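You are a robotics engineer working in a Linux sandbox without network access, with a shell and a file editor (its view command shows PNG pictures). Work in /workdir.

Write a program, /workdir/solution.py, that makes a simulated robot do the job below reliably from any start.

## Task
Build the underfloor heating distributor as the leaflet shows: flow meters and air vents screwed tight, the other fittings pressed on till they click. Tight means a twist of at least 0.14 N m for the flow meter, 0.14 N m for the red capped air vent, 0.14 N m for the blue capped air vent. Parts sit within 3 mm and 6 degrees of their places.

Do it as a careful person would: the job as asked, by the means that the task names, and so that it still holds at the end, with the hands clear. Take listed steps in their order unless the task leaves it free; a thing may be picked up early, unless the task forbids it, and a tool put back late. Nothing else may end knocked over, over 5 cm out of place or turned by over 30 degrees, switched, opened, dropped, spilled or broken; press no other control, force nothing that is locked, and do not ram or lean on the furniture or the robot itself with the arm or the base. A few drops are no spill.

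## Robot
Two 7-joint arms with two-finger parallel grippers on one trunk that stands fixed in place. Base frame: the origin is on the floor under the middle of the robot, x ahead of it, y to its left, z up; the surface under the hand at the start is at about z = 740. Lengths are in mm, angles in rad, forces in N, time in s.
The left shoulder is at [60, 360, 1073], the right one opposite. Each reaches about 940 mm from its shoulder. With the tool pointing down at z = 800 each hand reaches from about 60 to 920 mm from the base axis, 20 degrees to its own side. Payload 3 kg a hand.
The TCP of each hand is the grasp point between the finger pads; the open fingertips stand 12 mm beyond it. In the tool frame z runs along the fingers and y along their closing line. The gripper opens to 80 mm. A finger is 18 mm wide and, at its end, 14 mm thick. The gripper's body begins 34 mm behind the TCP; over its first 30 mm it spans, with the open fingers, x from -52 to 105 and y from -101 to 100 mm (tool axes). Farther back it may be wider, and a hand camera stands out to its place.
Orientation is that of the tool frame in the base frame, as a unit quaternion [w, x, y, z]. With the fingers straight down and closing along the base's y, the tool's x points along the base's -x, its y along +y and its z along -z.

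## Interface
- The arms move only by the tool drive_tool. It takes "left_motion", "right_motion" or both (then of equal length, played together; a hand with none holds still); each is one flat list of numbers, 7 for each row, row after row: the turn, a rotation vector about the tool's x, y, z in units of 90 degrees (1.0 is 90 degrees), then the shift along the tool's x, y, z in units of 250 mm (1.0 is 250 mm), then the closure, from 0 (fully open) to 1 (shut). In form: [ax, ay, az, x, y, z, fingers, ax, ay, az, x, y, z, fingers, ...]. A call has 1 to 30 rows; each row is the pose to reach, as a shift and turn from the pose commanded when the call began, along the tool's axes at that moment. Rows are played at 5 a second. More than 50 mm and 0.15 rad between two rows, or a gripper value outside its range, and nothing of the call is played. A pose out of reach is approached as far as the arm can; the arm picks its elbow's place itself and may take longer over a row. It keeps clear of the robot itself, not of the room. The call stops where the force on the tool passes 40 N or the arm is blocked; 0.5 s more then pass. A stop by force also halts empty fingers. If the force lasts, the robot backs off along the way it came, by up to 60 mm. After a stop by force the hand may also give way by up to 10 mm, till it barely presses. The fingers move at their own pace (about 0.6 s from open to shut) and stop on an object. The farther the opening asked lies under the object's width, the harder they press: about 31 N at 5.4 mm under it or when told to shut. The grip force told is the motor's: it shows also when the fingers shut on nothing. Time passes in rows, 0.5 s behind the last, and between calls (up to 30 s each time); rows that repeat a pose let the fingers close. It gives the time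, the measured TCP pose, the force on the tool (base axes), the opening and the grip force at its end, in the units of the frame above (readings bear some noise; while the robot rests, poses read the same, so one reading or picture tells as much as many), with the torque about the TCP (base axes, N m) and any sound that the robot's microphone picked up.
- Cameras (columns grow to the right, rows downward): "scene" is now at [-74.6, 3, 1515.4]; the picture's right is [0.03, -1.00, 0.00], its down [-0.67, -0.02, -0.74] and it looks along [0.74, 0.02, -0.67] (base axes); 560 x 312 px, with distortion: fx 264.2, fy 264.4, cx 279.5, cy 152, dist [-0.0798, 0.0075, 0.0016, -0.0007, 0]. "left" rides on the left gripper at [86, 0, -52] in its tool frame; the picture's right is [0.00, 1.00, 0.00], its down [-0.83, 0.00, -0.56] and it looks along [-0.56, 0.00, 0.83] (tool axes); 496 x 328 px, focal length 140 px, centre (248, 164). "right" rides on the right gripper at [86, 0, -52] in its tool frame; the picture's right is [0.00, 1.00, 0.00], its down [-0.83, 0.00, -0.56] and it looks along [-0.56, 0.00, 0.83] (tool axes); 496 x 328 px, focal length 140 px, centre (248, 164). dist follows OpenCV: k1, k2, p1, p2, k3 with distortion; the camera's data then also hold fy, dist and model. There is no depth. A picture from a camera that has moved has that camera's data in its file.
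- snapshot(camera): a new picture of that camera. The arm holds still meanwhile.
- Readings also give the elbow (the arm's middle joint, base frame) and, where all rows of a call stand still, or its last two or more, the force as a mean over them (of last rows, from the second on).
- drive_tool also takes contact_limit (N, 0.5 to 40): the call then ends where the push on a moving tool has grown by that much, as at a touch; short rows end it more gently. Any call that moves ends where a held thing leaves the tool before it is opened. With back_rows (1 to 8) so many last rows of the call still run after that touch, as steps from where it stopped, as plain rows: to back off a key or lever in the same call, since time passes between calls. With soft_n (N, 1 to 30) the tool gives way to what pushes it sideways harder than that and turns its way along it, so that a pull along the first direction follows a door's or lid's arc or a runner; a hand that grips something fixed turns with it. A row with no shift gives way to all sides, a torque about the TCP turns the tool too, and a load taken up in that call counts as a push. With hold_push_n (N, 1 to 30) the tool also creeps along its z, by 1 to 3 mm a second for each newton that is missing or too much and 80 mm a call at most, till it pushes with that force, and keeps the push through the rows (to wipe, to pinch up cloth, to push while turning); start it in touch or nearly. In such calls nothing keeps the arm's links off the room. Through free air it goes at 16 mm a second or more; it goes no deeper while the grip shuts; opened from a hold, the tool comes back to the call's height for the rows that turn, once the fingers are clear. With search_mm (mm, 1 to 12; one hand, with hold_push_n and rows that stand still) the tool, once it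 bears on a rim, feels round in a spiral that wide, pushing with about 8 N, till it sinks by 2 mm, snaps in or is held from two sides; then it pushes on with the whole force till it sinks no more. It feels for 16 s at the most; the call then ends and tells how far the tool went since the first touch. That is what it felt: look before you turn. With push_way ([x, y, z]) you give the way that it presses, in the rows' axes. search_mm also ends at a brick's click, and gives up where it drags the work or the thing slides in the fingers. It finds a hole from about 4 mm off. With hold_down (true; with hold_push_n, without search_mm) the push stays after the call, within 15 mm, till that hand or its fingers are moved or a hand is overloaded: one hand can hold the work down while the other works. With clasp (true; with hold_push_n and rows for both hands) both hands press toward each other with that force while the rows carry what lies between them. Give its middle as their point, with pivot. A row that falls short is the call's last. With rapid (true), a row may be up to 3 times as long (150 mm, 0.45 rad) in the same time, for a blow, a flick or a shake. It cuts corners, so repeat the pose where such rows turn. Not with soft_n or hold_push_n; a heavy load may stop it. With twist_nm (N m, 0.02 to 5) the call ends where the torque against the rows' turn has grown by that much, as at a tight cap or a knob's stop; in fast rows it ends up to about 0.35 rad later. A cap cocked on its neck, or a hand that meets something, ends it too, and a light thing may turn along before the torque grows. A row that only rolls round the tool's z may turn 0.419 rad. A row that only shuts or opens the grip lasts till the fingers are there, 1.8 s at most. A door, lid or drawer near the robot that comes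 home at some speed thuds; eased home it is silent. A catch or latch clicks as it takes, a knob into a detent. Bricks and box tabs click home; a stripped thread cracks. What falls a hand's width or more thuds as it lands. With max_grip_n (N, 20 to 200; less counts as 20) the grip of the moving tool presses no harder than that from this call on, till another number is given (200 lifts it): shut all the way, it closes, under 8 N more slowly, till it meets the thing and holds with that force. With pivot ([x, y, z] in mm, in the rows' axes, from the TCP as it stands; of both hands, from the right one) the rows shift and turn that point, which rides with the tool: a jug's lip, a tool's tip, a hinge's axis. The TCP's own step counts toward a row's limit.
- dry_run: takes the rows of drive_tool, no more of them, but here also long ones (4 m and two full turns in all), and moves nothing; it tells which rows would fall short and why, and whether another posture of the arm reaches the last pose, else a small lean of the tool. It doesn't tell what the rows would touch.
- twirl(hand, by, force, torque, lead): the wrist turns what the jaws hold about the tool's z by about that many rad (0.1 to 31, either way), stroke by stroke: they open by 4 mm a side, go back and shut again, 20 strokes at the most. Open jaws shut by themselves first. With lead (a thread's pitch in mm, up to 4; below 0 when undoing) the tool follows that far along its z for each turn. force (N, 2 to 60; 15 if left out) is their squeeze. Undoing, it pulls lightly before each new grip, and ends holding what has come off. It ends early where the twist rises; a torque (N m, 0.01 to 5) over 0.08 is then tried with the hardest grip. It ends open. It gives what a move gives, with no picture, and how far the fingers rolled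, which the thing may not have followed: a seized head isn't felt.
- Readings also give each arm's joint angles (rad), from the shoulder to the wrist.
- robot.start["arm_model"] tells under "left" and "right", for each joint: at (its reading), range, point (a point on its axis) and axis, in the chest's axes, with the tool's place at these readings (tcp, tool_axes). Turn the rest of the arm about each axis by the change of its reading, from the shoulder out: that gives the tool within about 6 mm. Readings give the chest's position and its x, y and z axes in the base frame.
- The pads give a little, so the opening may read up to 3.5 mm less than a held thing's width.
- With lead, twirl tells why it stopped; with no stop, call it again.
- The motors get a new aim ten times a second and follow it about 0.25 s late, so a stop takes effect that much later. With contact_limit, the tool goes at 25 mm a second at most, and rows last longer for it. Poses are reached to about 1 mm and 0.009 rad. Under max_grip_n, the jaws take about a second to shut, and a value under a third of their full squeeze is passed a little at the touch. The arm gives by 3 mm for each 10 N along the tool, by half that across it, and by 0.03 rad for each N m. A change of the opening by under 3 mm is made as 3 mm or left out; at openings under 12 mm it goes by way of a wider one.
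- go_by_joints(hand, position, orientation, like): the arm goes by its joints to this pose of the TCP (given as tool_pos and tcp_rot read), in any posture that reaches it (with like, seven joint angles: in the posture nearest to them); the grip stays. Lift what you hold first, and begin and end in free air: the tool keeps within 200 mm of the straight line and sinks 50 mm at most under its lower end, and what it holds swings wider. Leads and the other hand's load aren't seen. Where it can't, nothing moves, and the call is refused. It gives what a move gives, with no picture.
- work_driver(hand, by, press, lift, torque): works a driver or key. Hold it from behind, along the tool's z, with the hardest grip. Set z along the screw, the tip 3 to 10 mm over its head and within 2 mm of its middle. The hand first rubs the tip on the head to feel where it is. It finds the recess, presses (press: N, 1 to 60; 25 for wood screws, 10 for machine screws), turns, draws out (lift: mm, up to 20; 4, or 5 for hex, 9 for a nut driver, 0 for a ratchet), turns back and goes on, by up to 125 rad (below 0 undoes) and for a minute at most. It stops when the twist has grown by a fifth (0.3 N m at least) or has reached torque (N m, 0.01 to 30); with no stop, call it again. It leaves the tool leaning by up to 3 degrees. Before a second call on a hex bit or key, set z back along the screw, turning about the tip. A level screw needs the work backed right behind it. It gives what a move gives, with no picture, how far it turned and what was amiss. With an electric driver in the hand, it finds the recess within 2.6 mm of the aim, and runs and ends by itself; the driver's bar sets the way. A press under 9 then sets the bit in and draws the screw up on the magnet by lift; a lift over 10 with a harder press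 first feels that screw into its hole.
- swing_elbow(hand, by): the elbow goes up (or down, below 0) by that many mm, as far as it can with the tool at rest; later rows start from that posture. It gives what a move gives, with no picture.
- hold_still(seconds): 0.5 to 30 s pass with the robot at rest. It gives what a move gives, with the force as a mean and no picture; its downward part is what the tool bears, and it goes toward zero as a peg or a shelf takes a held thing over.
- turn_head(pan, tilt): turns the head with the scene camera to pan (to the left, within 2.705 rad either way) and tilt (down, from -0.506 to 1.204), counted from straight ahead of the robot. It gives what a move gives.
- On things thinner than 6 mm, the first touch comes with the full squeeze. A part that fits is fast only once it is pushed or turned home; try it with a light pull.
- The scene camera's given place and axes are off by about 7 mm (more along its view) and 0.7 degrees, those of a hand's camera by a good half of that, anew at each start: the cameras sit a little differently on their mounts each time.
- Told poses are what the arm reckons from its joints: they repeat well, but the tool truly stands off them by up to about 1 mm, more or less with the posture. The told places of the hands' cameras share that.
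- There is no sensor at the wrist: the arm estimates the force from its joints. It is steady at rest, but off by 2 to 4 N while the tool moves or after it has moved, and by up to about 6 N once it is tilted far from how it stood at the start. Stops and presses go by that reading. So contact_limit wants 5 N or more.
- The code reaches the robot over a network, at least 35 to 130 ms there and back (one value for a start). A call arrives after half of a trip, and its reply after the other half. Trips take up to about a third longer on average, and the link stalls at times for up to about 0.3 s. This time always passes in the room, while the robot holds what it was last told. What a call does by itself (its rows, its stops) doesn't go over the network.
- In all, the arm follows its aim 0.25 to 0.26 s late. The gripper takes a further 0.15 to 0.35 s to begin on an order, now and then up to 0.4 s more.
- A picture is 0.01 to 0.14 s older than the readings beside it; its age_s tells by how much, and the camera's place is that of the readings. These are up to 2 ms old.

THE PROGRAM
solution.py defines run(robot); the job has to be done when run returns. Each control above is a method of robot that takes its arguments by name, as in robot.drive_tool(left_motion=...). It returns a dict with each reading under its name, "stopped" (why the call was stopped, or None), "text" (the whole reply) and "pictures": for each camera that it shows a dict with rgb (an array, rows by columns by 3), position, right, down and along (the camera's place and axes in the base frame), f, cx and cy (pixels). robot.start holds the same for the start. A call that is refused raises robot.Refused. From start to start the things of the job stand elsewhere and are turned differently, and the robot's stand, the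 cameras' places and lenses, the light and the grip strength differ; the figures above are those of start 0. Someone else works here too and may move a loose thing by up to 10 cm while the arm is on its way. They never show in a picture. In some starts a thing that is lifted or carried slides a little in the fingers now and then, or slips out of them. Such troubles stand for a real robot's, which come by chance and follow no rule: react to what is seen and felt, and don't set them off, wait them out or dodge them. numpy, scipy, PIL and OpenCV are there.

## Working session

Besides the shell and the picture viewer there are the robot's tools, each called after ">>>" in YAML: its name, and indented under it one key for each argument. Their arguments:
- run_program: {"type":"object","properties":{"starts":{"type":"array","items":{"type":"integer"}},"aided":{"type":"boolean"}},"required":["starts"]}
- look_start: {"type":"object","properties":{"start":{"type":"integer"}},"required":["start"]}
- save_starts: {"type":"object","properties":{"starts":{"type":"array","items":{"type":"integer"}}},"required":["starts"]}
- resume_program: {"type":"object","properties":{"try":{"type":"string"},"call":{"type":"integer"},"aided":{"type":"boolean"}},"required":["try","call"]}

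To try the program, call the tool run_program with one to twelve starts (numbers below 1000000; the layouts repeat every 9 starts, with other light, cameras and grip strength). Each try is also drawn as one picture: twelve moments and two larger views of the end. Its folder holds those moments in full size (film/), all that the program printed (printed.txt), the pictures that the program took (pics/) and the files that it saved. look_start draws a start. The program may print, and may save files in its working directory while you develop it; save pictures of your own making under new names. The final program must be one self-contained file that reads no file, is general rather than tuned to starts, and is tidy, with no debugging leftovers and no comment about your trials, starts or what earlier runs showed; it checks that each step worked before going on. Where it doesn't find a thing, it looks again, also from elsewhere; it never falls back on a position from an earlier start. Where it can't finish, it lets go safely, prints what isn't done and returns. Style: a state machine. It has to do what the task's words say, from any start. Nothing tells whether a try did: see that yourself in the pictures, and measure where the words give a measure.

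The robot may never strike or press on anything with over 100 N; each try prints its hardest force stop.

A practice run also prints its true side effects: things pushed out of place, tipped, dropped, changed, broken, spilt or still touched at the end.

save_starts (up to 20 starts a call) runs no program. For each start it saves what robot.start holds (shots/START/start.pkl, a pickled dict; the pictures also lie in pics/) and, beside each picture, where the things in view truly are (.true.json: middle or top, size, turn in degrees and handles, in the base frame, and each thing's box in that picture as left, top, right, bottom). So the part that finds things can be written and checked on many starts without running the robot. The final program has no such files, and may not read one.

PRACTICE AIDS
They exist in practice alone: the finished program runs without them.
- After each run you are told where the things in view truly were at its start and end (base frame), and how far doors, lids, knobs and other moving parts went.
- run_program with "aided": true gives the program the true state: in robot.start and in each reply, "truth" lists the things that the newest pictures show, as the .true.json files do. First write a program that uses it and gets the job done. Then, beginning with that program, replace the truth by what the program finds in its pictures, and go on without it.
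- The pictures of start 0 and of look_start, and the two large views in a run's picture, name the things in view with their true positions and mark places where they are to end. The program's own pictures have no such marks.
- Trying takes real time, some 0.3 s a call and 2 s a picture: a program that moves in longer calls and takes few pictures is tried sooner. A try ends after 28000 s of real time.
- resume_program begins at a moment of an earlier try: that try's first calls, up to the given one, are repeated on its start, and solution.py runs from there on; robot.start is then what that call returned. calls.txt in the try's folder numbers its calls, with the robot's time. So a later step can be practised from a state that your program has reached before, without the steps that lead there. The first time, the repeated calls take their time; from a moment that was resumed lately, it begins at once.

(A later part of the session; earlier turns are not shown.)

```bash
cd /workdir/dev; cat src/35_world.py; cat debug.py; cat build.sh
```

```text
# ---------------------------------------------------------------- what stands where

@dataclass(frozen=True)
class Kind:
    width: float            # between the pads
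    heights: tuple          # of the pads' middle over the foot; beyond the first two, for fallen parts alone
    entered: float          # a foot that stands no higher than this over its seat has found its stud
    screwed: bool = False
    round: bool = True
    rim: float = 10.0       # how high the foot stands where it has missed
    rests: tuple = (0, 90)  # the tilts at which it lies still
    topple: float = 8.0     # let go at twice this angle from such a tilt, it still falls back
    cocks: bool = False     # whether its socket is so short that it can click while askew


KINDS = {
    "bar": Kind(32.0, (14,), 4.0, round=False, rim=BAR_TOP, topple=4.0),
    "clamp": Kind(20.0, (13.5, 15, 7, 10), 5.5, round=False, topple=17.0),
    "meter": Kind(14.6, (38, 43, 35), 7.3, screwed=True, rests=(0, 97)),
    "actuator": Kind(39.2, (32, 37, 25), 5.5, rests=(0, 90, 143, 180)),
    "vent": Kind(28.6, (27, 31, 22), 6.3, screwed=True),
    "thermometer": Kind(33.2, (15, 19, 8, 11), 7.4, rests=(0, 58, 90, 180), cocks=True),
    "wheel": Kind(40.0, (15, 19, 8, 11), 6.0, rests=(0, 47, 90, 180)),
}
REST_HEIGHT, OUTLETS = 26.0, 18.0       # a bar's underside on its rest; how far its outlets hang down
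WALL = 245.0                            # how far behind the board's middle the leaflet stands
EDGE = 380.0                            # where the table begins


def kind_of(thing):
    return KINDS[thing.name.split()[-1]]


def stands(thing):
    return thing.tilt < 4


def nearest_rest(part):
    return min(kind_of(part).rests, key=lambda rest: abs(rest - part.tilt))


def toppled(part, floor):
    """The pose that a part takes when it is let go on a floor."""
    axis = unit(np.cross(UP, part.rot[:, 2]) + 1e-12)
    pose = part.turned(about(axis * (nearest_rest(part) - part.tilt)), part.middle)
    return pose.shifted((floor - pose.place(part.shape.corners)[:, 2].min()) * UP)


class Slot:
    """A place in the distributor, given in the frame of the board or bar that carries it."""

    def __init__(self, name, base, offset):
        self.name, self.base, self.offset, self.filled = name, base, Pose(offset, np.eye(3)), False
        self.part = Thing(name, self.seat)

    @property
    def seat(self):
        return self.base @ self.offset


def leaflet(board):
    """All slots, in the order in which they are filled."""
    bars = {colour: Slot(f"{colour} bar", board, SEATS[colour]) for colour in ("blue", "red")}

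    def on_bar(colour, name, along):
        return Slot(name, bars[colour].part, vec(0, along, BAR_TOP))

    return [*bars.values(),
            *(Slot("clamp", board, SEATS[colour] + vec(0, y, BAR_TOP)) for y in BRACKETS for colour in SEATS),
            *(on_bar("red", "flow meter", y) for y in sorted(STUDS)),
            *(on_bar("blue", "actuator", y) for y in STUDS),
            *(on_bar(colour, f"{colour} vent", VENT_STUD) for colour in ("blue", "red")),
            *(on_bar(colour, f"{colour} thermometer", DIAL_STUD) for colour in ("red", "blue")),
            *(on_bar(colour, f"{colour} wheel", WHEEL_STEM) for colour in ("red", "blue"))]


class Terrain:
    """The heights of some things, as seen from above."""
    CORNER, SIZE = np.array([0, -1200]), np.array([1400, 2400])

    def __init__(self, things):
        self.things, self.grids = things, {}

    def shortfall(self, points, margin):
        """By how much sets of points would have to rise to keep a margin from the things."""
        if margin not in self.grids:
            self.grids[margin] = np.zeros(self.SIZE, np.float32)
            for thing in self.things:
                heights, corner = thing.relief(margin)
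                i, j = corner - self.CORNER
                window = self.grids[margin][i:i + heights.shape[0], j:j + heights.shape[1]]
                np.maximum(window, heights, out=window)
        cells = np.clip(np.int32(points[..., :2] - self.CORNER + 0.5), 0, self.SIZE - 1)
        return (self.grids[margin][cells[..., 0], cells[..., 1]] - points[..., 2]).max(-1)


class World:
    """What is known of the table and the things on it."""
    RARITY = ("bar", "actuator", "wheel", "thermometer", "vent", "meter", "clamp")      # plainest to see first

    def __init__(self, table):
        self.table, self.board = table, None
        self.rests, self.slots, self.loose, self.missing = [], [], [], []
        self.buried = []        # missing parts that may lie under a fallen bar

    @property
    def fixtures(self):
        return [self.board, *self.rests, *(slot.part for slot in self.slots if slot.filled)] if self.board else []

    @property
    def things(self):
        return self.fixtures + self.loose

    def terrain(self, without=None):
        return Terrain([thing for thing in self.things if thing is not without])

    def vacant(self, points, shunned=()):
        """Whether points lie where the middle of a further thing can be, and off some shunned places."""
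        x, y, z = points.T
        far = self.board.pos[0] + WALL + 40 if self.board else 1000
        free = (x > EDGE) & (x < far) & (abs(y) < 800) & (z > self.table) & (z < self.table + 150)
        for place in shunned:
            free &= np.linalg.norm(points - place, axis=1) > 30
        for thing in self.things:
            near = np.flatnonzero(free & (np.linalg.norm(points - thing.middle, axis=1) < thing.shape.radius))
            free[near] = ~thing.shape.holds(thing.inverse().place(points[near]))
        return free

    def on_rest(self, part):
        return part.name in BARS and any(apart(part.pos, rest.pos) < 60 and part.pos[2] > self.table + REST_HEIGHT - 4
                                         for rest in self.rests)

    def can_lie(self, part):
        """Whether a further part is in a vacant place, lying on the table or on its rest, or propped by things."""
        points = part.place(part.shape.frame)
        lies = part.near(toppled(part, self.table), 4, 6) or part.name in BARS and stands(part)
        propped = self.terrain().shortfall(points, 3) > 0 and points[:, 2].min() > self.table - 3
        return self.vacant(part.middle[None])[0] and (lies or propped)

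    def lose(self, part):
        self.loose.remove(part)
        self.missing.append(part)

    def refit(self, thing, views, distance, **options):
        """A thing's pose in those views that are near enough; what stands is taken to stay upright."""
        views = [view for view in views if np.linalg.norm(view.pos - thing.middle) < distance + thing.shape.radius]
        if stands(thing) or len(views) < 2 or abs(thing.tilt - nearest_rest(thing)) < 0.1:
            spinless = stands(thing) and thing.name != "board" and kind_of(thing).round
            return settle(thing, views, SLIDE if spinless else SLIDE + SPIN, self.things, **options)
        fit = settle(thing, views, FREE, self.things, **options)
        rested = Thing(thing.name, toppled(fit.pose, self.table))
        if abs(rested.middle[2] - fit.pose.middle[2]) < 3 and abs(rested.tilt - fit.pose.tilt) < 6:
            others = [other for other in self.things if other is not thing]
            return settle(rested, views, SLIDE + SPIN, others, reaches=(2.5, 1.5))
        return fit

    def review(self, views):
        """Corrects the poses of the loose parts that these views show well, or finds them missing."""
        for part in list(self.loose):
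            fit = self.refit(part, views, 200)
            if fit.points > 25 and fit.share < 0.45:
                wider = self.refit(part, views, 200, reaches=(10, 7, 4, 2.5, 1.5))
                fit = wider if wider.share > 0.55 else fit
            if fit.points > 15 and fit.share > 0.45:
                part.put(fit.pose)
            elif fit.points > 25 and fit.share < (0.2 if stands(part) else 0.35):
                self.lose(part)

    def find_board(self, views):
        guess, _ = Search(views, []).resting("board", 0, self.table, self.vacant, (-25, 25))
        fit = guess and self.refit(guess, views, 300)
        if not fit or fit.share < 0.4:
            raise Trouble("the board is not to be seen")
        self.board = Thing("board", fit.pose)
        self.slots = leaflet(self.board)
        self.missing = [Thing(slot.name, slot.seat) for slot in self.slots]

    def find_missing(self, views):
        search = Search(views, self.things)
        for part in sorted(self.missing, key=lambda part: self.RARITY.index(part.name.split()[-1])):
            fit = self.sighting(part, search)
            if fit:
                part.put(fit.pose)
                self.missing.remove(part)
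                self.loose.append(part)
                search.explain([part])
                if part.name in BARS and len(self.rests) < len(BARS):
                    self.rests.append(Thing("rest", part.at_height(self.table)))

    def guess(self, part, tilt, floor, search, shunned):
        """Where the pictures' colours suggest a part that rests at a tilt or, with none, lies anyhow."""
        allowed = partial(self.vacant, shunned=shunned)
        yaw = np.degrees(np.arctan2(-part.rot[0, 1], part.rot[1, 1]))       # a bar does not turn far unseen
        if tilt is None:
            tops = vec(0, 0, 0, 0, 12, *(seat[2] + BAR_TOP for seat in SEATS.values()))
            return search.fallen(part.name, floor + tops, allowed, yaw)
        return search.resting(part.name, tilt, floor, allowed, (yaw - 25, yaw + 25) if part.name in BARS else (0, 360))

    def candidates(self, part, tilt, floor, search):
        """Fits of a part at the likeliest places; the best is also tried turned, for colours hardly tell its ends."""
        refit, fits, tried = partial(self.refit, views=search.views, distance=350, reaches=(4, 3, 2.5, 2, 1.5)), [], []
        for _ in range(3):
            guess, likeness = self.guess(part, tilt, floor, search, tried)
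            if likeness < -0.15:
                break
            tried.append(guess.middle)
            fits.append(refit(guess))
            yield fits[-1]
        if fits and tilt not in (0, 180) and part.name not in BARS:
            best = max(fits, key=lambda fit: fit.share * (fit.points > 15)).pose
            for spin in (180, 135, -135, 45, -45, 90, -90):
                yield refit(Thing(part.name, best.turned(turn("z", spin), best.middle)))

    def sighting(self, part, search):
        """The best fit of a part that is not yet accounted for; None if there is none."""
        best, needed, enough = None, 0.42, 0.72
        ways = [(tilt, self.table) for tilt in (*kind_of(part).rests, None)]
        if part.name in BARS:
            needed, enough, ways = 0.33, 0.5, [(0, self.table + REST_HEIGHT - OUTLETS), ways[0], ways[-1]]
        for tilt, floor in ways:
            for fit in self.candidates(part, tilt, floor, search):
                if fit.points > 15 and fit.share > needed and self.can_lie(fit.pose):
                    if fit.share > enough:
                        return fit
                    best, needed = fit, fit.share + (0.06 if stands(fit.pose) else 0.02)
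        return best


# ======== development only
import pickle, traceback, time as _time
np.set_printoptions(precision=1, suppress=True, linewidth=200)
class D:
    n = 0; t = 0.0; state = ''; calls = 0; log = open('log.txt', 'w'); truth = []; b = None; events = []
def L(*a):
    print('%7.1f c%d %-8s' % (D.t, D.calls, D.state), *a, file=D.log, flush=True)
def tool_angles(rot):
    import warnings; warnings.simplefilter('ignore'); return Rotation.from_matrix(rot @ DOWN).as_euler("ZYX", degrees=True) * [1, -1, 1]
def P_(p): return '%s%s' % (p.pos.round(1), tool_angles(p.rot).round(1))
def T_(t): return '%s %s tilt %.1f yaw %.1f' % (getattr(t, 'name', ''), t.pos.round(1), t.tilt, t.yaw)
def pack(w):
    f = lambda t: (t.name, t.pos, t.rot)
    return dict(table=w.table, board=w.board and f(w.board), rests=[f(t) for t in w.rests], loose=[f(t) for t in w.loose],
                missing=[f(t) for t in w.missing], slots=[(s.filled, f(s.part)) for s in w.slots])
def unpack(d):
    g = lambda t: Thing(t[0], Pose(t[1], t[2])); w = World(d['table'])
    if d['board']:
        w.board = g(d['board']); w.slots = leaflet(w.board)
        w.rests, w.loose, w.missing = ([g(t) for t in d[k]] for k in ('rests', 'loose', 'missing'))
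        for s, (filled, t) in zip(w.slots, d['slots']): s.filled = filled; s.part.put(g(t))
    return w
class Stop(BaseException): pass
D.began = _time.time(); D.most_calls, D.most_time = 1400, 3600
class Spy:
    def __init__(s, r): s.r = r; s.start = r.start; s.Refused = r.Refused; D.t = r.start['time']
    def __getattr__(s, name):
        def call(**kw):
            if D.calls > D.most_calls or _time.time() - D.began > D.most_time: raise Stop()
            D.calls += 1; x = getattr(s.r, name)(**kw); D.t = x.get('time', D.t)
            notes = [l.split('; the commanded')[0][:150] for l in x['text'].split('\n') if 'heard' in l or 'stopped' in l or 'out of reach' in l or 'short' in l]
            if name == 'drive_tool':
                h = 'left' if 'left_motion' in kw else 'right'; q = x[h + '_tcp_rot']
                L('   drive', h[0], len(kw[h + '_motion']) // 7, {k: v for k, v in kw.items() if 'motion' not in k} or '', vec(*x[h + '_tool_pos']),
                  tool_angles(Rotation.from_quat([*q[1:], q[0]]).as_matrix()), 'o', x[h + '_opening'], 'F', x[h + '_wrist_force'], 'Tz', x[h + '_ft_torque'][2],
                  [n.replace('; the commanded pose is now the measured one', '') for n in notes] or '')
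                D.last = x
            elif name == 'snapshot':
                D.n += 1; h = kw['camera']; b = D.b; a = b.hands[h]; D.truth = x.get('truth', [])
                pic = dict(x['pictures'][h]); pic['rgb'] = cv2.imencode('.png', pic['rgb'])[1]
                pickle.dump(dict(picture=pic, side=h, pose=(a.pose.pos, a.pose.rot), opening=a.opening, mount=a.mount, tint=a.tint, truth=D.truth, world=pack(b.world),
                                 part=b.move and (b.move.part.name, b.move.part.pos, b.move.part.rot)), open('%03d_%s.pk' % (D.n, D.state.lower()), 'wb'))
                near = [t for t in D.truth if b.move and b.move.part.name.split()[-1] in t['name'] and apart(t['centre'], b.move.part.middle) < 60]
                L('   look', D.n, *['%s %s z%s tilt %s yaw %s' % (t['name'][:14], t['centre'][:2], t['foot_top_z'][0], t['tilt'], t['yaw']) for t in near])
            else: L('  ', name, x['text'][:600].replace('\n', ' | '))
            return x
        return call
_settle = settle
def settle(thing, views, ways_off, *a, **k):
    fit = _settle(thing, views, ways_off, *a, **k); m = D.b and D.b.move
    if fit.points and (D.state in ('AIM', 'CHECK', 'INSERT', 'CARRY', 'FIND', 'REGRIP') or m and thing is m.part or fit.share < 0.45 and fit.points > 15 and D.state != 'SURVEY'):
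        L('      fit', T_(fit.pose), 'moved', (fit.pose.pos - thing.pos).round(1), 'n', fit.points, 'share %.2f' % fit.share, len(views))
    return fit
_step = Builder.step
def step(self, state):
    D.b = self; D.state = state.name
    if state is State.PLAN:
        pickle.dump(dict(world=pack(self.world), mounts={h: a.mount for h, a in self.hands.items()}, tints={h: a.tint for h, a in self.hands.items()}, asked={h: a.asked for h, a in self.hands.items()},
                         side=self.hand and self.hand.side), open('plan_%04d.pk' % D.calls, 'wb'))
    t0 = _time.process_time(); nxt = _step(self, state); m = self.move
    if state is State.PLAN and nxt in (State.AIM, State.PICK):
        L('MOVE', m.side, T_(m.part), 'pick', P_(m.pick), 'place', P_(m.place), 'slot' if m.slot else 'ASIDE', 'score %.1f' % m.score, 'joints', getattr(D, 'last', {}).get(m.side + '_joint angles'))
    if state is State.INSERT and self.hand.part: L('rise %.1f' % self.rise(), 'off', (self.hand.pose.pos - self.target().pos)[:2], 'tries', len(self.pecks))
    if state in (State.PRESS, State.SCREW) and self.hand.part: L('rise %.1f' % self.rise())
    if state is State.PICK and self.hand.part: L('hold', self.hand.hold.pos, 'planned', m.grip.inverse().pos)
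    if nxt is State.RECOVER: L('TROUBLE')
    L('->', nxt.name, 'cpu %.1f' % (_time.process_time() - t0))
    return nxt
Builder.step = step
RESUME = None
def run(robot):
    b = Builder(Spy(robot)); D.b = b; t0 = _time.time()
    try:
        if RESUME:
            d = pickle.loads(RESUME); b.world = unpack(d['world']); b.hand = b.hands.get(d['side'])
            for h, a in b.hands.items(): a.mount = d['mounts'][h]; a.tint = d['tints'][h]; a.asked = d['asked'][h]
            b.run(State.PLAN)
        else: b.run()
    except Stop:
        print('STOPPED BY CAP in', D.state)
    except Exception:
        print(traceback.format_exc()[-900:])
    print('robot %.0f s, real %.0f s, %d calls, %d pictures' % (D.t, _time.time() - t0, D.calls, D.n))
#!/bin/bash
# usage: build.sh [final] | build.sh [extra dev files...]
cd /workdir/dev
if [ "$1" = final ]; then cat src/*.py > ../solution.py; else cat src/*.py debug.py "$@" > ../solution.py; fi
python3 -m py_compile ../solution.py && wc -l ../solution.py
```

```bash
cd /workdir/dev; cat src/20_camera.py src/30_fit.py
```

```text
# ---------------------------------------------------------------- pictures

GRIPPER_ROW = 282
TABLE_HUE = vec(0.15, 0, -0.21)         # logarithms of the table's red, green and blue under white light


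class View:
    """A picture of a hand's camera, with the place that it was taken from."""

    def __init__(self, picture, mount, tint, fingers):
        self.tint, self.fingers = tint, fingers
        self.rgb, self.focal = np.ascontiguousarray(picture["rgb"]), picture["f"]
        self.centre = vec(picture["cx"], picture["cy"]) - 0.5
        axes = np.c_[picture["right"], picture["down"], picture["along"]]
        self.told = vec(*picture["position"]), Rotation.from_matrix(axes).as_matrix()
        self.correct(mount)

    def correct(self, mount):
        """Applies the shift and twist by which the camera sits off its told place."""
        pos, rot = self.told
        self.pos = pos + rot @ mount[:3]
        self.rot = rot @ about(mount[3:])

    def project(self, points):
        """The pixels of these points, and their depths."""
        local = (points - self.pos) @ self.rot
        return local[..., :2] / np.maximum(local[..., 2:], 5.0) * self.focal + self.centre, local[..., 2]

    def rays(self, pixels):
        plane = (pixels - self.centre) / self.focal
        return unit(np.concatenate([plane, np.ones_like(plane[..., :1])], -1) @ self.rot.T)

    def meet(self, pixels, height):
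        rays = self.rays(pixels)
        return self.pos + rays * ((height - self.pos[2]) / rays[..., 2])[..., None]

    def within(self, pixels, border=2):
        """Whether pixels lie in the picture, off the gripper's body that fills its last rows."""
        return ((pixels > border) & (pixels < vec(self.rgb.shape[1] - 1, GRIPPER_ROW) - border)).all(-1)

    @cached_property
    def colours(self):
        """How much each pixel looks red, blue, white, black and brass; lightness counts against the wood nearby."""
        rgb = np.log(self.rgb + np.float32(4)) - self.tint
        u, v, light = rgb[..., 0] - rgb[..., 1], rgb[..., 2] - rgb[..., 1], rgb.max(2)
        wood = ramp(u - v, 0.18, 0.28) * ramp(u, 0.45, 0.3) * ramp(v, -0.6, -0.45)
        wood[GRIPPER_ROW:] = 0
        around = np.median(light[:180:3, ::3])
        for size in (101, 41):
            total, weight = (cv2.blur(cv2.blur(layer, (size, size)), (size, size)) for layer in (wood * light, wood))
            around = (total + 0.1 * around) / (weight + 0.1)
        light, warmth = light - around, u - v
        return np.array([ramp(u, 0.35, 0.65) * ramp(v, -0.7, -0.4), ramp(warmth, -0.35, -0.75),
                         ramp(abs(warmth), 0.24, 0.1) * ramp(light, -0.45, -0.15),
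                         ramp(light + 1.2 * np.minimum(warmth, 0.6), -0.15, -0.55)
                         * np.interp(warmth, (-0.5, -0.25, 0.7, 1.0), (0, 1, 1, 0)),
                         ramp(v, -0.35, -0.6) * ramp(u, 0.75, 0.5), 0 * u, 0 * u], np.float32)

    def cover(self, things, colour):
        """Which pixels the pieces of one colour of these things fill."""
        mask = np.zeros(self.rgb.shape[:2], np.uint8)
        for thing in things:
            for solid in thing.shape.solids:
                if solid.colour == colour:
                    pixels, depths = self.project(thing.place(solid.corners))
                    if depths.max() > 5:
                        cv2.fillConvexPoly(mask, cv2.convexHull(np.int32(pixels * 8)), 1, shift=3)
        return cv2.dilate(mask, np.ones((5, 5))) > 0

    def behold(self, things, pixels):
        """The distance, colour and number of the solid that each pixel would show, of these things."""
        rays = self.rays(pixels)
        nearest, colours, solids = np.full(len(rays), np.inf), np.full(len(rays), WOOD), np.full(len(rays), -1)
        for number, thing in enumerate(things):
            aimed = np.flatnonzero(np.linalg.norm(np.cross(rays, thing.middle - self.pos), axis=1) < thing.shape.radius)
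            if len(aimed):
                depths, which = thing.cast(self.pos, rays[aimed])
                nearer = depths < nearest[aimed]
                aimed, which = aimed[nearer], which[nearer]
                nearest[aimed], colours[aimed] = depths[nearer], thing.shape.colours[which]
                solids[aimed] = which + 100 * number
        return nearest, colours, solids


def colour_cast(views, table):
    """What a camera adds to the logarithms of red, green and blue, judged by the bare front of the table."""
    spots = np.dstack(np.meshgrid(np.arange(480, 640, 8), np.arange(-300, 300, 8), table)).reshape(-1, 3)
    samples = []
    for view in views:
        pixels, depths = view.project(spots)
        columns, rows = np.int32(pixels[view.within(pixels) & (depths > 15)]).T
        samples.append(np.log(view.rgb[rows, columns] + np.float32(4)))
    samples = np.vstack(samples)
    return np.float32(np.median(samples - samples[:, 1:2], 0) - TABLE_HUE)


def peak(patch):
    """Where the highest point of a 3 x 3 patch of samples lies, counted from its middle."""
    slope = vec(patch[2, 1] - patch[0, 1], patch[1, 2] - patch[1, 0]) / 2
    mixed = (patch[2, 2] + patch[0, 0] - patch[2, 0] - patch[0, 2]) / 4
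    bend = np.diag([patch[2, 1] + patch[0, 1], patch[1, 2] + patch[1, 0]]) - 2 * patch[1, 1] * np.eye(2)
    return -np.linalg.lstsq(bend + mixed * (1 - np.eye(2)), slope, rcond=None)[0]


def table_map(view, grid):
    """The table's grain as seen from above, and the mm per pixel where it can be used."""
    pixels, depths = view.project(grid)
    u, v = np.float32(pixels).transpose(2, 0, 1)
    rgb = cv2.remap(view.rgb, u, v, cv2.INTER_CUBIC).astype(np.float32) + 8
    coarseness = 1 / (np.minimum(*(np.hypot(np.gradient(u, axis=k), np.gradient(v, axis=k)) for k in (0, 1))) + 1e-6)
    good = (depths > 20) & (u > 3) & (u < view.rgb.shape[1] - 4) & (v > 3) & (v < 200) & (coarseness < 3)
    red, green, blue = rgb.transpose(2, 0, 1)
    things = (blue > 1.15 * red) | (green < 0.58 * red) | (rgb.max(2) < 60) | (blue < 0.33 * red)
    good &= cv2.dilate(np.uint8(things), np.ones((11, 11))) == 0
    grain = cv2.GaussianBlur(np.log(blue), (0, 0), 1.3) - cv2.GaussianBlur(np.log(blue), (0, 0), 6)
    return grain, np.where(cv2.erode(np.uint8(good), np.ones((33, 33))) > 0, coarseness, np.inf)


def table_marks(views, grid, slack, half=14):
    """Marks on the table that several views show, as rows of mark, view, pixel and weight."""
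    grains, coarseness = map(np.array, zip(*(table_map(view, grid) for view in views)))
    sharpest = coarseness.argmin(0)
    strength = np.take_along_axis(np.array([cv2.cornerMinEigenVal(g, 15) for g in grains]), sharpest[None], 0)[0]
    strength[np.isfinite(coarseness).sum(0) < 2] = 0
    wide = half + slack
    strength[:wide], strength[-wide:], strength[:, :wide], strength[:, -wide:] = 0, 0, 0, 0
    spots = np.argwhere((strength == cv2.dilate(strength, np.ones((21, 21)))) & (strength > 0))
    rows = []
    for mark, (i, j) in enumerate(sorted(spots, key=lambda s: -strength[s[0], s[1]])[:150]):
        patch = grains[sharpest[i, j], i - half:i + half + 1, j - half:j + half + 1]
        sightings = []
        for k in np.flatnonzero(np.isfinite(coarseness[:, i, j])):
            match = cv2.matchTemplate(grains[k, i - wide:i + wide + 1, j - wide:j + wide + 1], patch,
                                      cv2.TM_CCOEFF_NORMED)
            a, b = np.unravel_index(match.argmax(), match.shape)
            if match[a, b] > 0.75 and min(a, b) > 0 and max(a, b) < 2 * slack:
                shift = vec(a, b) - slack + np.clip(peak(match[a - 1:a + 2, b - 1:b + 2]), -1, 1)
                pixel = views[k].project(grid[i, j] + flat(shift))[0]
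                sightings.append((mark, k, *pixel, 1 / (0.3 + 0.3 * coarseness[k, i, j])))
        if len(sightings) > 1:
            rows += sightings
    return np.array(rows).reshape(-1, 5)


def calibrate(views, table, rough):
    """The mount with which a camera's views agree on the table's marks; in the rough pass, also the table's height."""
    middle = np.mean([view.pos for view in views], 0).round()
    xs, ys = np.meshgrid(middle[0] + np.arange(-220, 280), middle[1] + np.arange(-300, 320), indexing="ij")
    rows = table_marks(views, np.dstack([xs, ys, np.full(xs.shape, table)]), 12 if rough else 4)
    if len(rows) < 60:
        raise Trouble("too few marks on the table to calibrate a camera")
    marks, weights = np.unique(rows[:, 0], return_inverse=True)[1], rows[:, 4]

    def scatter(values):
        places = np.zeros((len(rows), 3))
        for k, view in enumerate(views):
            view.correct(values[:6])
            places[rows[:, 1] == k] = view.meet(rows[rows[:, 1] == k, 2:4], table + values[6:].sum())
        means = np.c_[[np.bincount(marks, places[:, k] * weights ** 2) for k in (0, 1)]].T
        means /= np.bincount(marks, weights ** 2)[:, None]
        return ((places[:, :2] - means[marks]) * weights[:, None]).ravel()

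    best = least_squares(scatter, np.zeros(7 if rough else 6), loss="cauchy", f_scale=0.7).x
    if np.median(np.abs(scatter(best))) > 1:
        raise Trouble("the views of the table do not agree")
    return best[:6], table + best[6:].sum()


# ---------------------------------------------------------------- finding things in pictures

SLIDE, LIFT, SPIN, TIP = [0, 1], [2], [5], [3, 4]       # ways in which a thing may be off
FREE = SLIDE + LIFT + TIP + SPIN


def outline(thing, view, others, near=None):
    """Points on a thing's visible colour edges: places, pixels, outward ways, colours within and without."""
    eye = (view.pos - thing.pos) @ thing.rot
    pieces = []
    for k, solid in enumerate(thing.shape.solids):
        front = solid.normals @ eye > solid.levels
        edges = solid.edges[front[solid.edges[:, 2]] != front[solid.edges[:, 3]]]
        a, b = solid.corners[edges[:, 0]], solid.corners[edges[:, 1]]
        counts = np.ceil(np.linalg.norm(b - a, axis=1) / 3).astype(int)
        edge = np.repeat(np.arange(len(a)), counts)
        share = (np.arange(len(edge)) - (np.cumsum(counts) - counts)[edge] + 0.5) / counts[edge]
        points = a[edge] + share[:, None] * (b - a)[edge]
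        pieces.append(np.c_[points, points + 0.05 * unit(b - a)[edge],
                            points + 0.01 * (points - solid.corners.mean(0)), np.full(len(edge), k)])
    pieces = np.vstack(pieces)
    points, owner = thing.place(pieces[:, :3]), pieces[:, 9].astype(int)
    pixels, depths = view.project(points)
    keep = (depths > 15) & view.within(pixels, 4)
    if near is not None:
        keep &= np.linalg.norm(points - near[0], axis=1) < near[1]
    pieces, points, owner, pixels = pieces[keep], points[keep], owner[keep], pixels[keep]
    along, away = (view.project(thing.place(pieces[:, k:k + 3]))[0] - pixels for k in (3, 6))
    ways = unit(along[:, ::-1] * [1, -1] + 1e-12)
    ways *= np.sign(np.sum(ways * away, 1))[:, None]
    scene = [thing, *others, *view.fingers]
    _, inner, solids = view.behold(scene, pixels - ways)
    behind, outer, _ = view.behold(scene, pixels + 1.2 * ways)
    keep = (solids == owner) & (behind > np.linalg.norm(points - view.pos, axis=1) - 4)
    keep &= (inner != outer) & (np.minimum(inner, outer) < GREY)
    return points[keep], pixels[keep], ways[keep], inner[keep], outer[keep]


def edge_offsets(view, pixels, ways, inner, outer, reach):
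    """How far along their ways the picture's edges lie from these pixels; NaN where there is none."""
    steps = np.arange(-reach - 2, reach + 2.1, 0.5)
    u, v = np.float32(pixels[:, None] + steps[None, :, None] * ways[:, None]).transpose(2, 0, 1)
    rgb = cv2.remap(view.rgb, u, v, cv2.INTER_CUBIC, borderMode=cv2.BORDER_REPLICATE).astype(np.float32)
    looks = np.array([cv2.remap(colour, u, v, cv2.INTER_LINEAR) for colour in view.colours])
    index = np.arange(len(pixels))
    sides = looks[inner, index] - looks[outer, index]
    contrast = ramp(sides[:, :-6] - sides[:, 6:], 0.1, 0.5)
    response = np.linalg.norm(rgb[:, 4:-2] - rgb[:, 2:-4], axis=2) * contrast
    best = response[:, 1:-1].argmax(1) + 1
    before, top, after = (response[index, best + k] for k in (-1, 0, 1))
    offsets = steps[best + 3] + 0.25 * (after - before) / np.maximum(2 * top - before - after, 1e-3)
    return np.where((top > 6) & (top >= before) & (top >= after), offsets, np.nan)


@dataclass
class Fit:
    """A thing's pose in pictures; how many points of its outline they should show, and the share that they do."""
    pose: Pose
    points: int
    share: float


def settle(thing, views, ways_off, others=(), near=None, reaches=(4, 2.5, 1.5)):
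    """The pose near a thing's own in which its outline lies on the pictures' edges."""
    others = [t for t in others if t is not thing]
    pivot = thing.middle if near is None else near[0]
    basis = np.eye(6)[ways_off] if np.ndim(ways_off) == 1 else np.array(ways_off)
    for reach in reaches:
        slopes, offsets = [np.zeros((0, len(basis)))], [np.zeros(0)]
        for view in views:
            points, pixels, ways, inner, outer = outline(thing, view, others, near)
            if len(points):
                shifts = basis[:, None, :3] + np.cross(np.radians(basis[:, None, 3:]), points - pivot)
                slopes.append(np.sum((view.project(points + 0.1 * shifts)[0] - pixels) * ways, 2).T * 10)
                offsets.append(edge_offsets(view, pixels, ways, inner, outer, reach))
        slopes, offsets = np.vstack(slopes), np.concatenate(offsets)
        found = np.isfinite(offsets)
        slopes, misses, step = slopes[found], offsets[found], np.zeros(len(basis))
        for scale in (reach, reach / 2, 0.7, 0.5, 0.5):
            weights = 1 / (1 + ((misses - slopes @ step) / scale) ** 2)
            step = np.linalg.solve(slopes.T * weights @ slopes + 0.3 * np.eye(len(basis)), slopes.T * weights @ misses)
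        shift, twist = np.split(step @ basis, 2)
        thing = Thing(thing.name, thing.turned(about(twist), pivot).shifted(shift))
    return Fit(thing, len(offsets), np.sum(abs(misses - slopes @ step) < 1) / max(len(offsets), 1))


class Search:
    """Looks in some views for things that explain colours which the known things leave unexplained."""

    def __init__(self, views, known):
        self.views, self.known, self.rng = views, [], np.random.default_rng(0)
        self.votes = []
        for view in views:
            colours = view.colours.copy()
            for colour in (WHITE, BLACK):       # wide stretches of these are the room
                colours[colour] *= ramp(cv2.blur(colours[colour], (81, 81)), 0.7, 0.45)
            votes = 2 * colours - 1
            votes[:, view.cover(view.fingers, GREY)] = 0
            self.votes.append(votes)
        self.explain(known)

    def explain(self, things):
        """Where known things are, their colours count for nothing and other colours may be hidden."""
        self.known += things
        for view, votes in zip(self.views, self.votes):
            for colour in range(WOOD):
                mask = view.cover(things, colour)
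                votes[:, mask] = np.maximum(votes[:, mask], 0)
                for shown in (WHITE, BLACK) if colour == GREY else (colour,):
                    votes[shown, mask] = 0

    def likeness(self, shape, places, rots):
        """From -1 to 1: how well the views show a shape's colours in each of these poses."""
        points, normals, colours = shape.skin
        turned = np.float32(rots).transpose(0, 2, 1)
        points, normals = np.float32(places)[:, None] + points @ turned, normals @ turned
        total, weight = 0, 1
        for view, votes in zip(self.views, self.votes):
            sight = points - np.float32(view.pos)
            local = sight @ np.float32(view.rot)
            pixels = local[..., :2] * (view.focal / np.maximum(local[..., 2:], 5)) + np.float32(view.centre + 0.5)
            seen = view.within(pixels) & (local[..., 2] > 15)
            facing = np.maximum(-np.einsum("hnk,hnk->hn", normals, sight), 0)
            nearness = np.minimum(250 / np.linalg.norm(sight[:, 0], axis=1), 1) ** 2
            weights = facing * seen * (nearness / (facing.sum(1) + 1e-3))[:, None]
            columns, rows = np.int32(pixels * seen[..., None]).transpose(2, 0, 1)
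            total, weight = total + (weights * votes[colours, rows, columns]).sum(1), weight + weights.sum(1)
        return total / weight

    def guesses(self, shape, rots, floors):
        """Places where the shape, so turned and lying on such floors, would cover a pixel of its colour."""
        points, _, colours = shape.skin
        chosen, source = (self.rng.integers(count, size=len(rots)) for count in (len(points), len(self.views)))
        offsets = np.einsum("hij,hj->hi", rots, points[chosen])
        heights = floors - (rots[:, 2] @ shape.corners.T).min(1) + offsets[:, 2]
        places = np.full(offsets.shape, np.nan)
        for k, (view, votes) in enumerate(zip(self.views, self.votes)):
            for colour in set(colours):
                pixels = np.argwhere(votes[colour] > 0.3)[:, ::-1]
                pixels = pixels[view.rays(pixels)[:, 2] < -0.2]
                mine = (source == k) & (colours[chosen] == colour)
                if len(pixels):
                    places[mine] = view.meet(self.rng.choice(pixels, mine.sum()), heights[mine]) - offsets[mine]
        return places

    def find(self, name, rots, floors, allowed, ways_off):
        """The best pose of a thing, grown from guesses with these turns, and its likeness."""
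        shape = SHAPES[name]
        places = self.guesses(shape, rots, floors)
        kept = np.flatnonzero(allowed(places + rots @ shape.middle))[:1200 if len(ways_off) < 4 else 8000]
        if not len(kept):
            return None, -1.0
        places, rots = places[kept], rots[kept]
        scores = self.likeness(shape, places, rots)
        spread = np.zeros(6)
        spread[ways_off] = np.r_[np.ones(3), np.full(3, 80 / shape.radius)][ways_off]
        for size in (5, 3, 1.5) if len(ways_off) < 4 else (6, 5, 4, 3, 2, 1.5, 1):
            best = np.argsort(-scores)[:20 if len(ways_off) < 4 else 40]
            steps = self.rng.normal(size=(len(best), 20, 6)) * size * spread
            steps[:, 0] = 0
            steps, parents = steps.reshape(-1, 6), np.repeat(best, 20)
            middles = places[parents] + rots[parents] @ shape.middle + steps[:, :3]
            rots = about(steps[:, 3:]) @ rots[parents]
            places = middles - rots @ shape.middle
            scores = self.likeness(shape, places, rots) - ~allowed(middles)
            if size > 2:            # each line of descent keeps its best, so that none is crowded out early
                winners = scores.reshape(-1, 20).argmax(1) + 20 * np.arange(len(best))
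                places, rots, scores = places[winners], rots[winners], scores[winners]
        best = scores.argmax()
        return Thing(name, Pose(places[best], rots[best])), float(scores[best])

    def resting(self, name, tilt, floor, allowed, yaws=(0, 360)):
        rots = turn("z", self.rng.uniform(*yaws, size=(8000, 1))) @ turn("x", tilt)
        return self.find(name, rots, floor, allowed, SLIDE + SPIN)

    def fallen(self, name, floors, allowed, yaw):
        if name in BARS:        # a bar may lie on any side, but not steeply
            rots = turn("ZXY", self.rng.normal((yaw, 0, 0), (15, 6, 90), size=(30000, 3)))
        else:
            rots = Rotation.from_quat(self.rng.normal(size=(30000, 4))).as_matrix()
        return self.find(name, rots, self.rng.choice(floors, len(rots)), allowed, FREE)
```

```bash
cd /workdir/dev; cat t34.py; cat t35.py; cat h1.py; cat h2.py; cat mkres.py; cat pk.py; ls ../runs | tail -30
```

```text
# build the list of (world state, move) along the nominal plan of each layout
exec(open('sets.py').read())
def pack(w):
    f = lambda t: (t.name, t.pos, t.rot)
    return dict(table=w.table, board=w.board and f(w.board), rests=[f(t) for t in w.rests], loose=[f(t) for t in w.loose],
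                missing=[f(t) for t in w.missing], slots=[(s.filled, f(s.part)) for s in w.slots])
class FakeHand:
    def __init__(s,side): s.side=side; s.pose=Pose(vec(450,480*SIGN[side],950),DOWN)
    def first_miss(s,p): return None
    def travel(s,*a): pass
def builder(w):
    B=Builder.__new__(Builder); B.world=w; B.hands={s:FakeHand(s) for s in SIGN}; B.hand=None; B.slot_tries=B.all_tries=0; B.dead_ends=99; B.failed=[]; B.misses=[]; B.move=None; return B
if __name__=='__main__':
    out=[]
    for lay,run in REF.items():
        w=first_world(run); B=builder(w); line=[]; t0=time.process_time()
        for k in range(40):
            try: st=B.plan()
            except Hopeless as e: line.append('HOPELESS %s'%e); break
            if st is State.END: break
            m=B.move; out.append((lay,pack(w),w.loose.index(m.part),m.place.pos,bool(m.slot)))
            if m.slot: w.loose.remove(m.part); m.slot.filled=True; B.slot_tries=0
            else: m.part.put(m.place@m.grip.inverse()); line.append('%d:%s'%(k,m.part.name))
        print(lay,k,'moves; aside',line,'%.0fs'%(time.process_time()-t0),flush=True)
    pickle.dump(out,open('nominal.pk','wb'))
__name__='x'; exec(open('t34.py').read())
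seed,count=int(sys.argv[1]),int(sys.argv[2]); rng=np.random.default_rng(seed)
N=[x for x in pickle.load(open('nominal.pk','rb'))]
def inside(t,pts,d=0.5):
    q=np.float32((pts-t.pos)@t.rot); return ((np.einsum('sfk,nk->nsf',t.shape.normals,q)-t.shape.levels).max(2)<-d).any()
def fall(w,part,goal):
    k=kind_of(part); others=[t for t in w.things if t is not part]
    for _ in range(200):
        d=flat(goal-part.pos) if goal[0]<620 or part.pos[0]<620 else vec(-200,0,0); L=np.linalg.norm(d); p=flat(part.pos)+d/L*min(L,rng.exponential(45))+flat(rng.normal(size=2)*32)
        tilt=rng.choice(k.rests[1:],p=[.6,.2,.2] if len(k.rests)>2 else [1.]); across=0 if k.round else 90
        f=lying_at(part,p+w.table*UP,tilt,across)[0]; f=f.turned(turn('z',rng.uniform(0,360)),p)
        q=(p-w.board.pos)@w.board.rot
        if abs(q[0])<92 and abs(q[1])<119: f=f.shifted(12.1*UP)
        t=Thing(part.name,f); pts=t.place(t.shape.frame)
        if not any(inside(o,pts) for o in others if apart(o.middle,p)<o.shape.radius+40): return t
res=[]
for n in range(count):
    lay,d,i,goal,is_slot=N[rng.integers(len(N))]; w=unpack(d); part=w.loose[i]
    if part.name in BARS: continue
    f=fall(w,part,goal); part.put(f); start=(pack(w),i); B=builder(w); steps=[]; t0=time.process_time(); ok=False; desc=T_(part)+' rel %s'%((part.middle-w.board.pos)[:2].round())
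    for k in range(30):
        try: B.plan()
        except Hopeless: break
        m=B.move
        if m.slot: w.loose.remove(m.part); m.slot.filled=True; steps.append('.'); continue
        m.part.put(m.place@m.grip.inverse()); steps.append('%s%s%d'%(m.side[0],('' if m.part is part else '*')+('R' if m.rough else ''),round(m.part.tilt))); m.part.put(toppled(m.part,w.table))
        if stands(part): ok=True; break
    print('OK ' if ok else 'BAD',lay,sum(s.filled for s in w.slots),desc,steps,'%.0fs'%(time.process_time()-t0),flush=True)
    if not ok: res.append(start); pickle.dump(res,open('bad%d.pk'%seed,'wb'))

# ======== drop harness (development only)
class Hn: todo = None; drop = False; part = None; c0 = 0; rng = None; results = []; steps = []
_plan, _carry, _find = Builder.plan, Builder.carry, Builder.find
def truth_of(part):
    near = [t for t in D.truth if part.name.split()[-1] in t['name'] and apart(t['centre'], part.middle) < 25]
    return ['%s tilt %s' % (t['centre'], t['tilt']) for t in near]
def close(self, verdict):
    if Hn.part:
        line = '%s %s %s calls %d truth %s' % (verdict, Hn.part.name, Hn.steps, D.calls - Hn.c0, truth_of(Hn.part)); L('RESULT', line); Hn.part = None
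        Hn.results.append(verdict)
def plan(self):
    w = self.world; self.misses = []
    if Hn.todo is None:
        Hn.rng = np.random.default_rng(int(abs(self.hands['left'].mount[0]) * 1e4))
        Hn.todo = [w.loose[i] for i in Hn.rng.permutation(len(w.loose)) if w.loose[i].name not in BARS]
    urgent = [p for p in w.loose if not stands(p)]
    if w.missing or urgent:
        if self.slot_tries < 16:
            if w.missing: return _plan(self)
            self.move = self.clearing_move(urgent)
            if self.move:
                self.slot_tries += 1; m = self.move; Hn.steps.append('%s%s%d>%d' % ('' if m.part is Hn.part else '*', 'R' if m.rough else '', m.part.tilt, (m.place @ m.grip.inverse()).tilt)); return State.PICK
        close(self, 'FAIL')
        for p in urgent: w.loose.remove(p); w.rests.append(p)
        w.missing.clear()
    close(self, 'ok')
    self.slot_tries = self.all_tries = 0; self.failed = []
    while Hn.todo and D.calls < 620:
        part = Hn.todo.pop()
        self.move = part in w.loose and self.clearing_move([part])
        if self.move and self.move.part is part:
            Hn.drop, Hn.part, Hn.c0, Hn.steps = True, part, D.calls, []; return State.PICK
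    print('harness', Hn.results); self.move = None
    return State.END
def carry(self):
    if not Hn.drop: return _carry(self)
    Hn.drop = False; h = self.hand; part = h.part
    share = Hn.rng.uniform(0.3, 1); over = h.pose.shifted(share * flat(self.move.place.pos - h.pose.pos))
    over = over.at_height(self.world.table + 125); h.travel(self.world, over)
    for lean in Hn.rng.permutation([50, 70, 95, -50, -70, -95] if part.name != 'clamp' and 'therm' not in part.name and 'wheel' not in part.name else [70, 95, 110, -70, -95, -110]).tolist() + [30]:
        goal = Pose(over.pos, tool(float(heading(over.rot)), lean)); goal = goal.at_height(self.world.table + 130)
        if ease(self.world, self.world.terrain(part), h.side, Pose(goal.pos[None], goal.rot[None]), 60)[0] > -9 and ease(self.world, self.world.terrain(part), h.side, Pose(goal.pos[None] - 15 * UP, goal.rot[None]), 60)[0] > -9 and h.first_miss(stepped([h.pose, goal], 30)) is None: break
    h.play(stepped([h.pose, goal], 30)); L('DROP', part.name, 'lean', lean, T_(part)); h.part = None; h.jaws(75); h.play(stepped([h.pose, over], 30))
    self.world.lose(part); self.move = None
    return State.PLAN
def find(self):
    lost = list(self.world.missing); Hn.steps.append('F')
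    try: return _find(self)
    except Hopeless: self.slot_tries = 16; return State.PLAN
    finally:
        for p in lost: L('FOUND' if p in self.world.loose else 'NOTFOUND', T_(p), 'middle', p.middle, 'truth', truth_of(p))
Builder.plan, Builder.carry, Builder.find = plan, carry, find

# ======== bar harness (development only)
class Hb: reps = {}; REPS = 7
def bar_truth(tag, self):
    h = self.hand; h.look(); t = [t for t in D.truth if self.move.part.name.split()[0] + ' banded' in t['name']]
    if t:
        t = t[0]; c = h.pose.inverse().place(vec(*t['centre']))
        L('BAR', tag, 'centre in tool', c, 'tilt', t['tilt'], 'yaw', t['yaw'], 'tool', tool_angles(h.pose.rot).round(), 'o', h.opening, 'grip', D.last[h.side + '_finger_force'], 'F', D.last[h.side + '_wrist_force'], 'T', D.last[h.side + '_ft_torque'])
_carry, _aim, _plan = Builder.carry, Builder.aim, Builder.plan
def aim(self):
    if self.move.part.name in BARS and Hb.reps.get(self.move.part.name, 0) < Hb.REPS: self.seat = self.move.slot.seat; return State.PICK
    return _aim(self)
def carry(self):
    n = self.move.part.name
    if n not in BARS or Hb.reps.get(n, 0) >= Hb.REPS: return _carry(self)
    Hb.reps[n] = Hb.reps.get(n, 0) + 1
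    bar_truth('grip', self); self.hand.travel(self.world, self.target()); bar_truth('end', self)
    self.hand.travel(self.world, self.taken); self.put_down(self.taken); self.hand.play(stepped([self.hand.pose, backed(self.hand.pose, 60)], 20)); self.world.review([self.hand.look()])
    return State.PLAN
def plan(self):
    self.slot_tries = self.all_tries = 0
    if self.world.slots[1].filled or D.calls > 520: return State.END
    return _plan(self)
Builder.carry, Builder.aim, Builder.plan = carry, aim, plan
import sys
open('/workdir/dev/res.py','w').write('\nRESUME = %r\n'%open('/workdir/runs/%s/plan_%04d.pk'%(sys.argv[1],int(sys.argv[2])),'rb').read())
exec(open('/workdir/dev/load.py').read())
def unpack(d):
    g = lambda t: Thing(t[0], Pose(t[1], t[2])); w = World(d['table'])
    if d['board']:
        w.board = g(d['board']); w.slots = leaflet(w.board)
        w.rests, w.loose, w.missing = ([g(t) for t in d[k]] for k in ('rests', 'loose', 'missing'))
        for s, (filled, t) in zip(w.slots, d['slots']): s.filled = filled; s.part.put(g(t))
    return w
def tints(run):
    fn='/workdir/runs/%s/tints.pk'%run
    if not os.path.exists(fn):
        vs=[pk(run,n,False) for n in range(1,21)]
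        pickle.dump({h:colour_cast([v for v in vs if v.hand==h],740.) for h in SIGN},open(fn,'wb'))
    return pickle.load(open(fn,'rb'))
def pk(run,n,tinted=True):
    f=glob.glob('/workdir/runs/%s/%03d_*.pk'%(run,n))[0]; d=pickle.load(open(f,'rb')); p=dict(d['picture']); p['rgb']=cv2.imdecode(p['rgb'],1)
    m=d['mount']
    if not m.any():
        for g in sorted(glob.glob('/workdir/runs/%s/plan_*.pk'%run))[:1]: m=pickle.load(open(g,'rb'))['mounts'][d['side']]
    v=View(p,m,(d['tint'] if d.get('tint') is not None else tints(run)[d['side']]) if tinted else None,[]); v.tp,v.tR=d['pose']; v.opening=d['opening']; dress(v); v.world=unpack(d['world']); v.table=v.world.table; v.truth=d['truth']; v.hand=d['side']; v.name=f
    v.part=d['part'] and Thing(d['part'][0],Pose(*d['part'][1:])); return v
def T_(t): return '%s %s tilt %.1f yaw %.1f' % (getattr(t, 'name', ''), t.pos.round(1), t.tilt, t.yaw)
def around(v,p,r):
    c,d=v.project(p); s=r*v.focal/d; return np.int32([c[0]-s,c[1]-s,c[0]+s,c[1]+s])
029_start3
029_start4
030_start29
030_start30
030_start31
030_start32
030_start33
030_start34
030_start35
030_start36
030_start37
031_start18
031_start24
031_start29
031_start32
031_start35
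032_start0
033_start38
033_start39
033_start40
033_start41
033_start42
033_start43
033_start44
033_start45
033_start46
034_start0
035_start43
036_start43
037_start43
```

```bash
cd /workdir/dev; cat load.py | head -30; cat sets.py | head -30; awk 'length>120{print FILENAME": "FNR}' src/*.py; (time python3 t34.py) 2>&1 | tail -15
```

```text
import glob,pickle,os,sys,time
for _f in sorted(glob.glob('/workdir/dev/src/*.py')): exec(compile(open(_f).read(),_f,'exec'))
np.set_printoptions(precision=2,suppress=True,linewidth=200)
def tool_angles(rot):
    import warnings; warnings.simplefilter('ignore'); return Rotation.from_matrix(rot @ DOWN).as_euler("ZYX", degrees=True) * [1, -1, 1]
SETS=sorted(glob.glob('/workdir/runs/02[02]_start*'),key=lambda d:int(d.split('start')[1]))
def raw(f):
    r=pickle.load(open(f,'rb')); h=list(r['pictures'])[0]; return r,h
def mounts(d):
    fn=d+'/mounts.pk'
    if not os.path.exists(fn):
        out={}
        for h in SIGN:
            fs=sorted(glob.glob(d+'/*_survey.pkl')) or sorted(glob.glob(d+'/%s*.pkl'%h[0]))
            vs=[View(r['pictures'][h],np.zeros(6)) for r,g in map(raw,fs) if g==h]
            t=time.time(); out[h]=calibrate(vs,740.); print(d[-12:],h,out[h][0],round(out[h][1],2),getattr(calibrate,'info',0),round(time.time()-t,1))
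        pickle.dump(out,open(fn,'wb'))
    return pickle.load(open(fn,'rb'))
def load(f):
    r,h=raw(f); m=mounts(os.path.dirname(f))[h]; v=View(r['pictures'][h],m[0]); v.table=m[1]; v.hand=h; v.truth=r.get('truth',[]); v.name=f
    st=r['state']; q=st[h+'_tcp_rot']; v.tp=vec(*st[h+'_tool_pos']); v.tR=Rotation.from_quat([*q[1:],q[0]]).as_matrix(); v.opening=st[h+'_opening']
    if 'dress' in globals(): dress(v)
    return v
def short(n):
    for k,s in (('clamp','clamp'),('flow','flow meter'),('actuator','actuator')):
        if k in n: return s
    for k,s in (('bar','bar'),('vent','vent'),('thermo','thermometer'),('wheel','wheel')):
        if k in n: return n.split()[0]+' '+s
def true_things(v,z=None):
    out=[]
exec(open('/workdir/dev/pk.py').read())
import re
def survey_runs(): 
    return sorted([os.path.basename(d) for p in ('026','027','028','029','03?','04?') for d in glob.glob('/workdir/runs/%s_start*'%p) if os.path.exists(d+'/020_survey.pk') and glob.glob(d+'/plan_*')],key=lambda r:int(r.split('start')[1]))
def layout(run): return int(run.split('start')[1])%9
def first_world(run): return unpack(pickle.load(open(sorted(glob.glob('/workdir/runs/%s/plan_*.pk'%run))[0],'rb'))['world'])
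REF={0:'028_start27',1:'027_start19',2:'028_start20',3:'028_start21',4:'028_start22',5:'028_start23',6:'028_start24',7:'028_start25',8:'028_start26'}
def ref_world(run): return first_world(REF[layout(run)])
def survey_views(run): return [pk(run,n) for n in range(1,21)]
0 23 moves; aside ['0:blue vent', '1:red vent', '2:actuator', '4:flow meter', '20:red wheel'] 17s
1 22 moves; aside ['0:red vent', '1:actuator', '3:flow meter', '19:red wheel'] 16s
2 23 moves; aside ['0:actuator', '1:flow meter', '3:flow meter', '16:red vent', '20:red wheel'] 15s
3 24 moves; aside ['0:red vent', '1:flow meter', '2:actuator', '3:actuator', '9:clamp', '21:red wheel'] 18s
4 23 moves; aside ['0:blue vent', '1:red vent', '2:flow meter', '3:actuator', '20:red wheel'] 18s
5 22 moves; aside ['0:red vent', '1:actuator', '7:clamp', '19:red wheel'] 15s
6 22 moves; aside ['0:actuator', '1:actuator', '3:flow meter', '19:red wheel'] 16s
7 23 moves; aside ['0:actuator', '1:red vent', '2:actuator', '4:flow meter', '20:red wheel'] 17s
8 24 moves; aside ['0:actuator', '1:flow meter', '2:actuator', '4:flow meter', '17:red vent', '21:red wheel'] 16s

real	2m33.037s
user	2m19.851s
sys	0m10.562s
```

```bash
cd /workdir/dev; cp -r src src_038; ./build.sh
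```

```text
2043 ../solution.py
```

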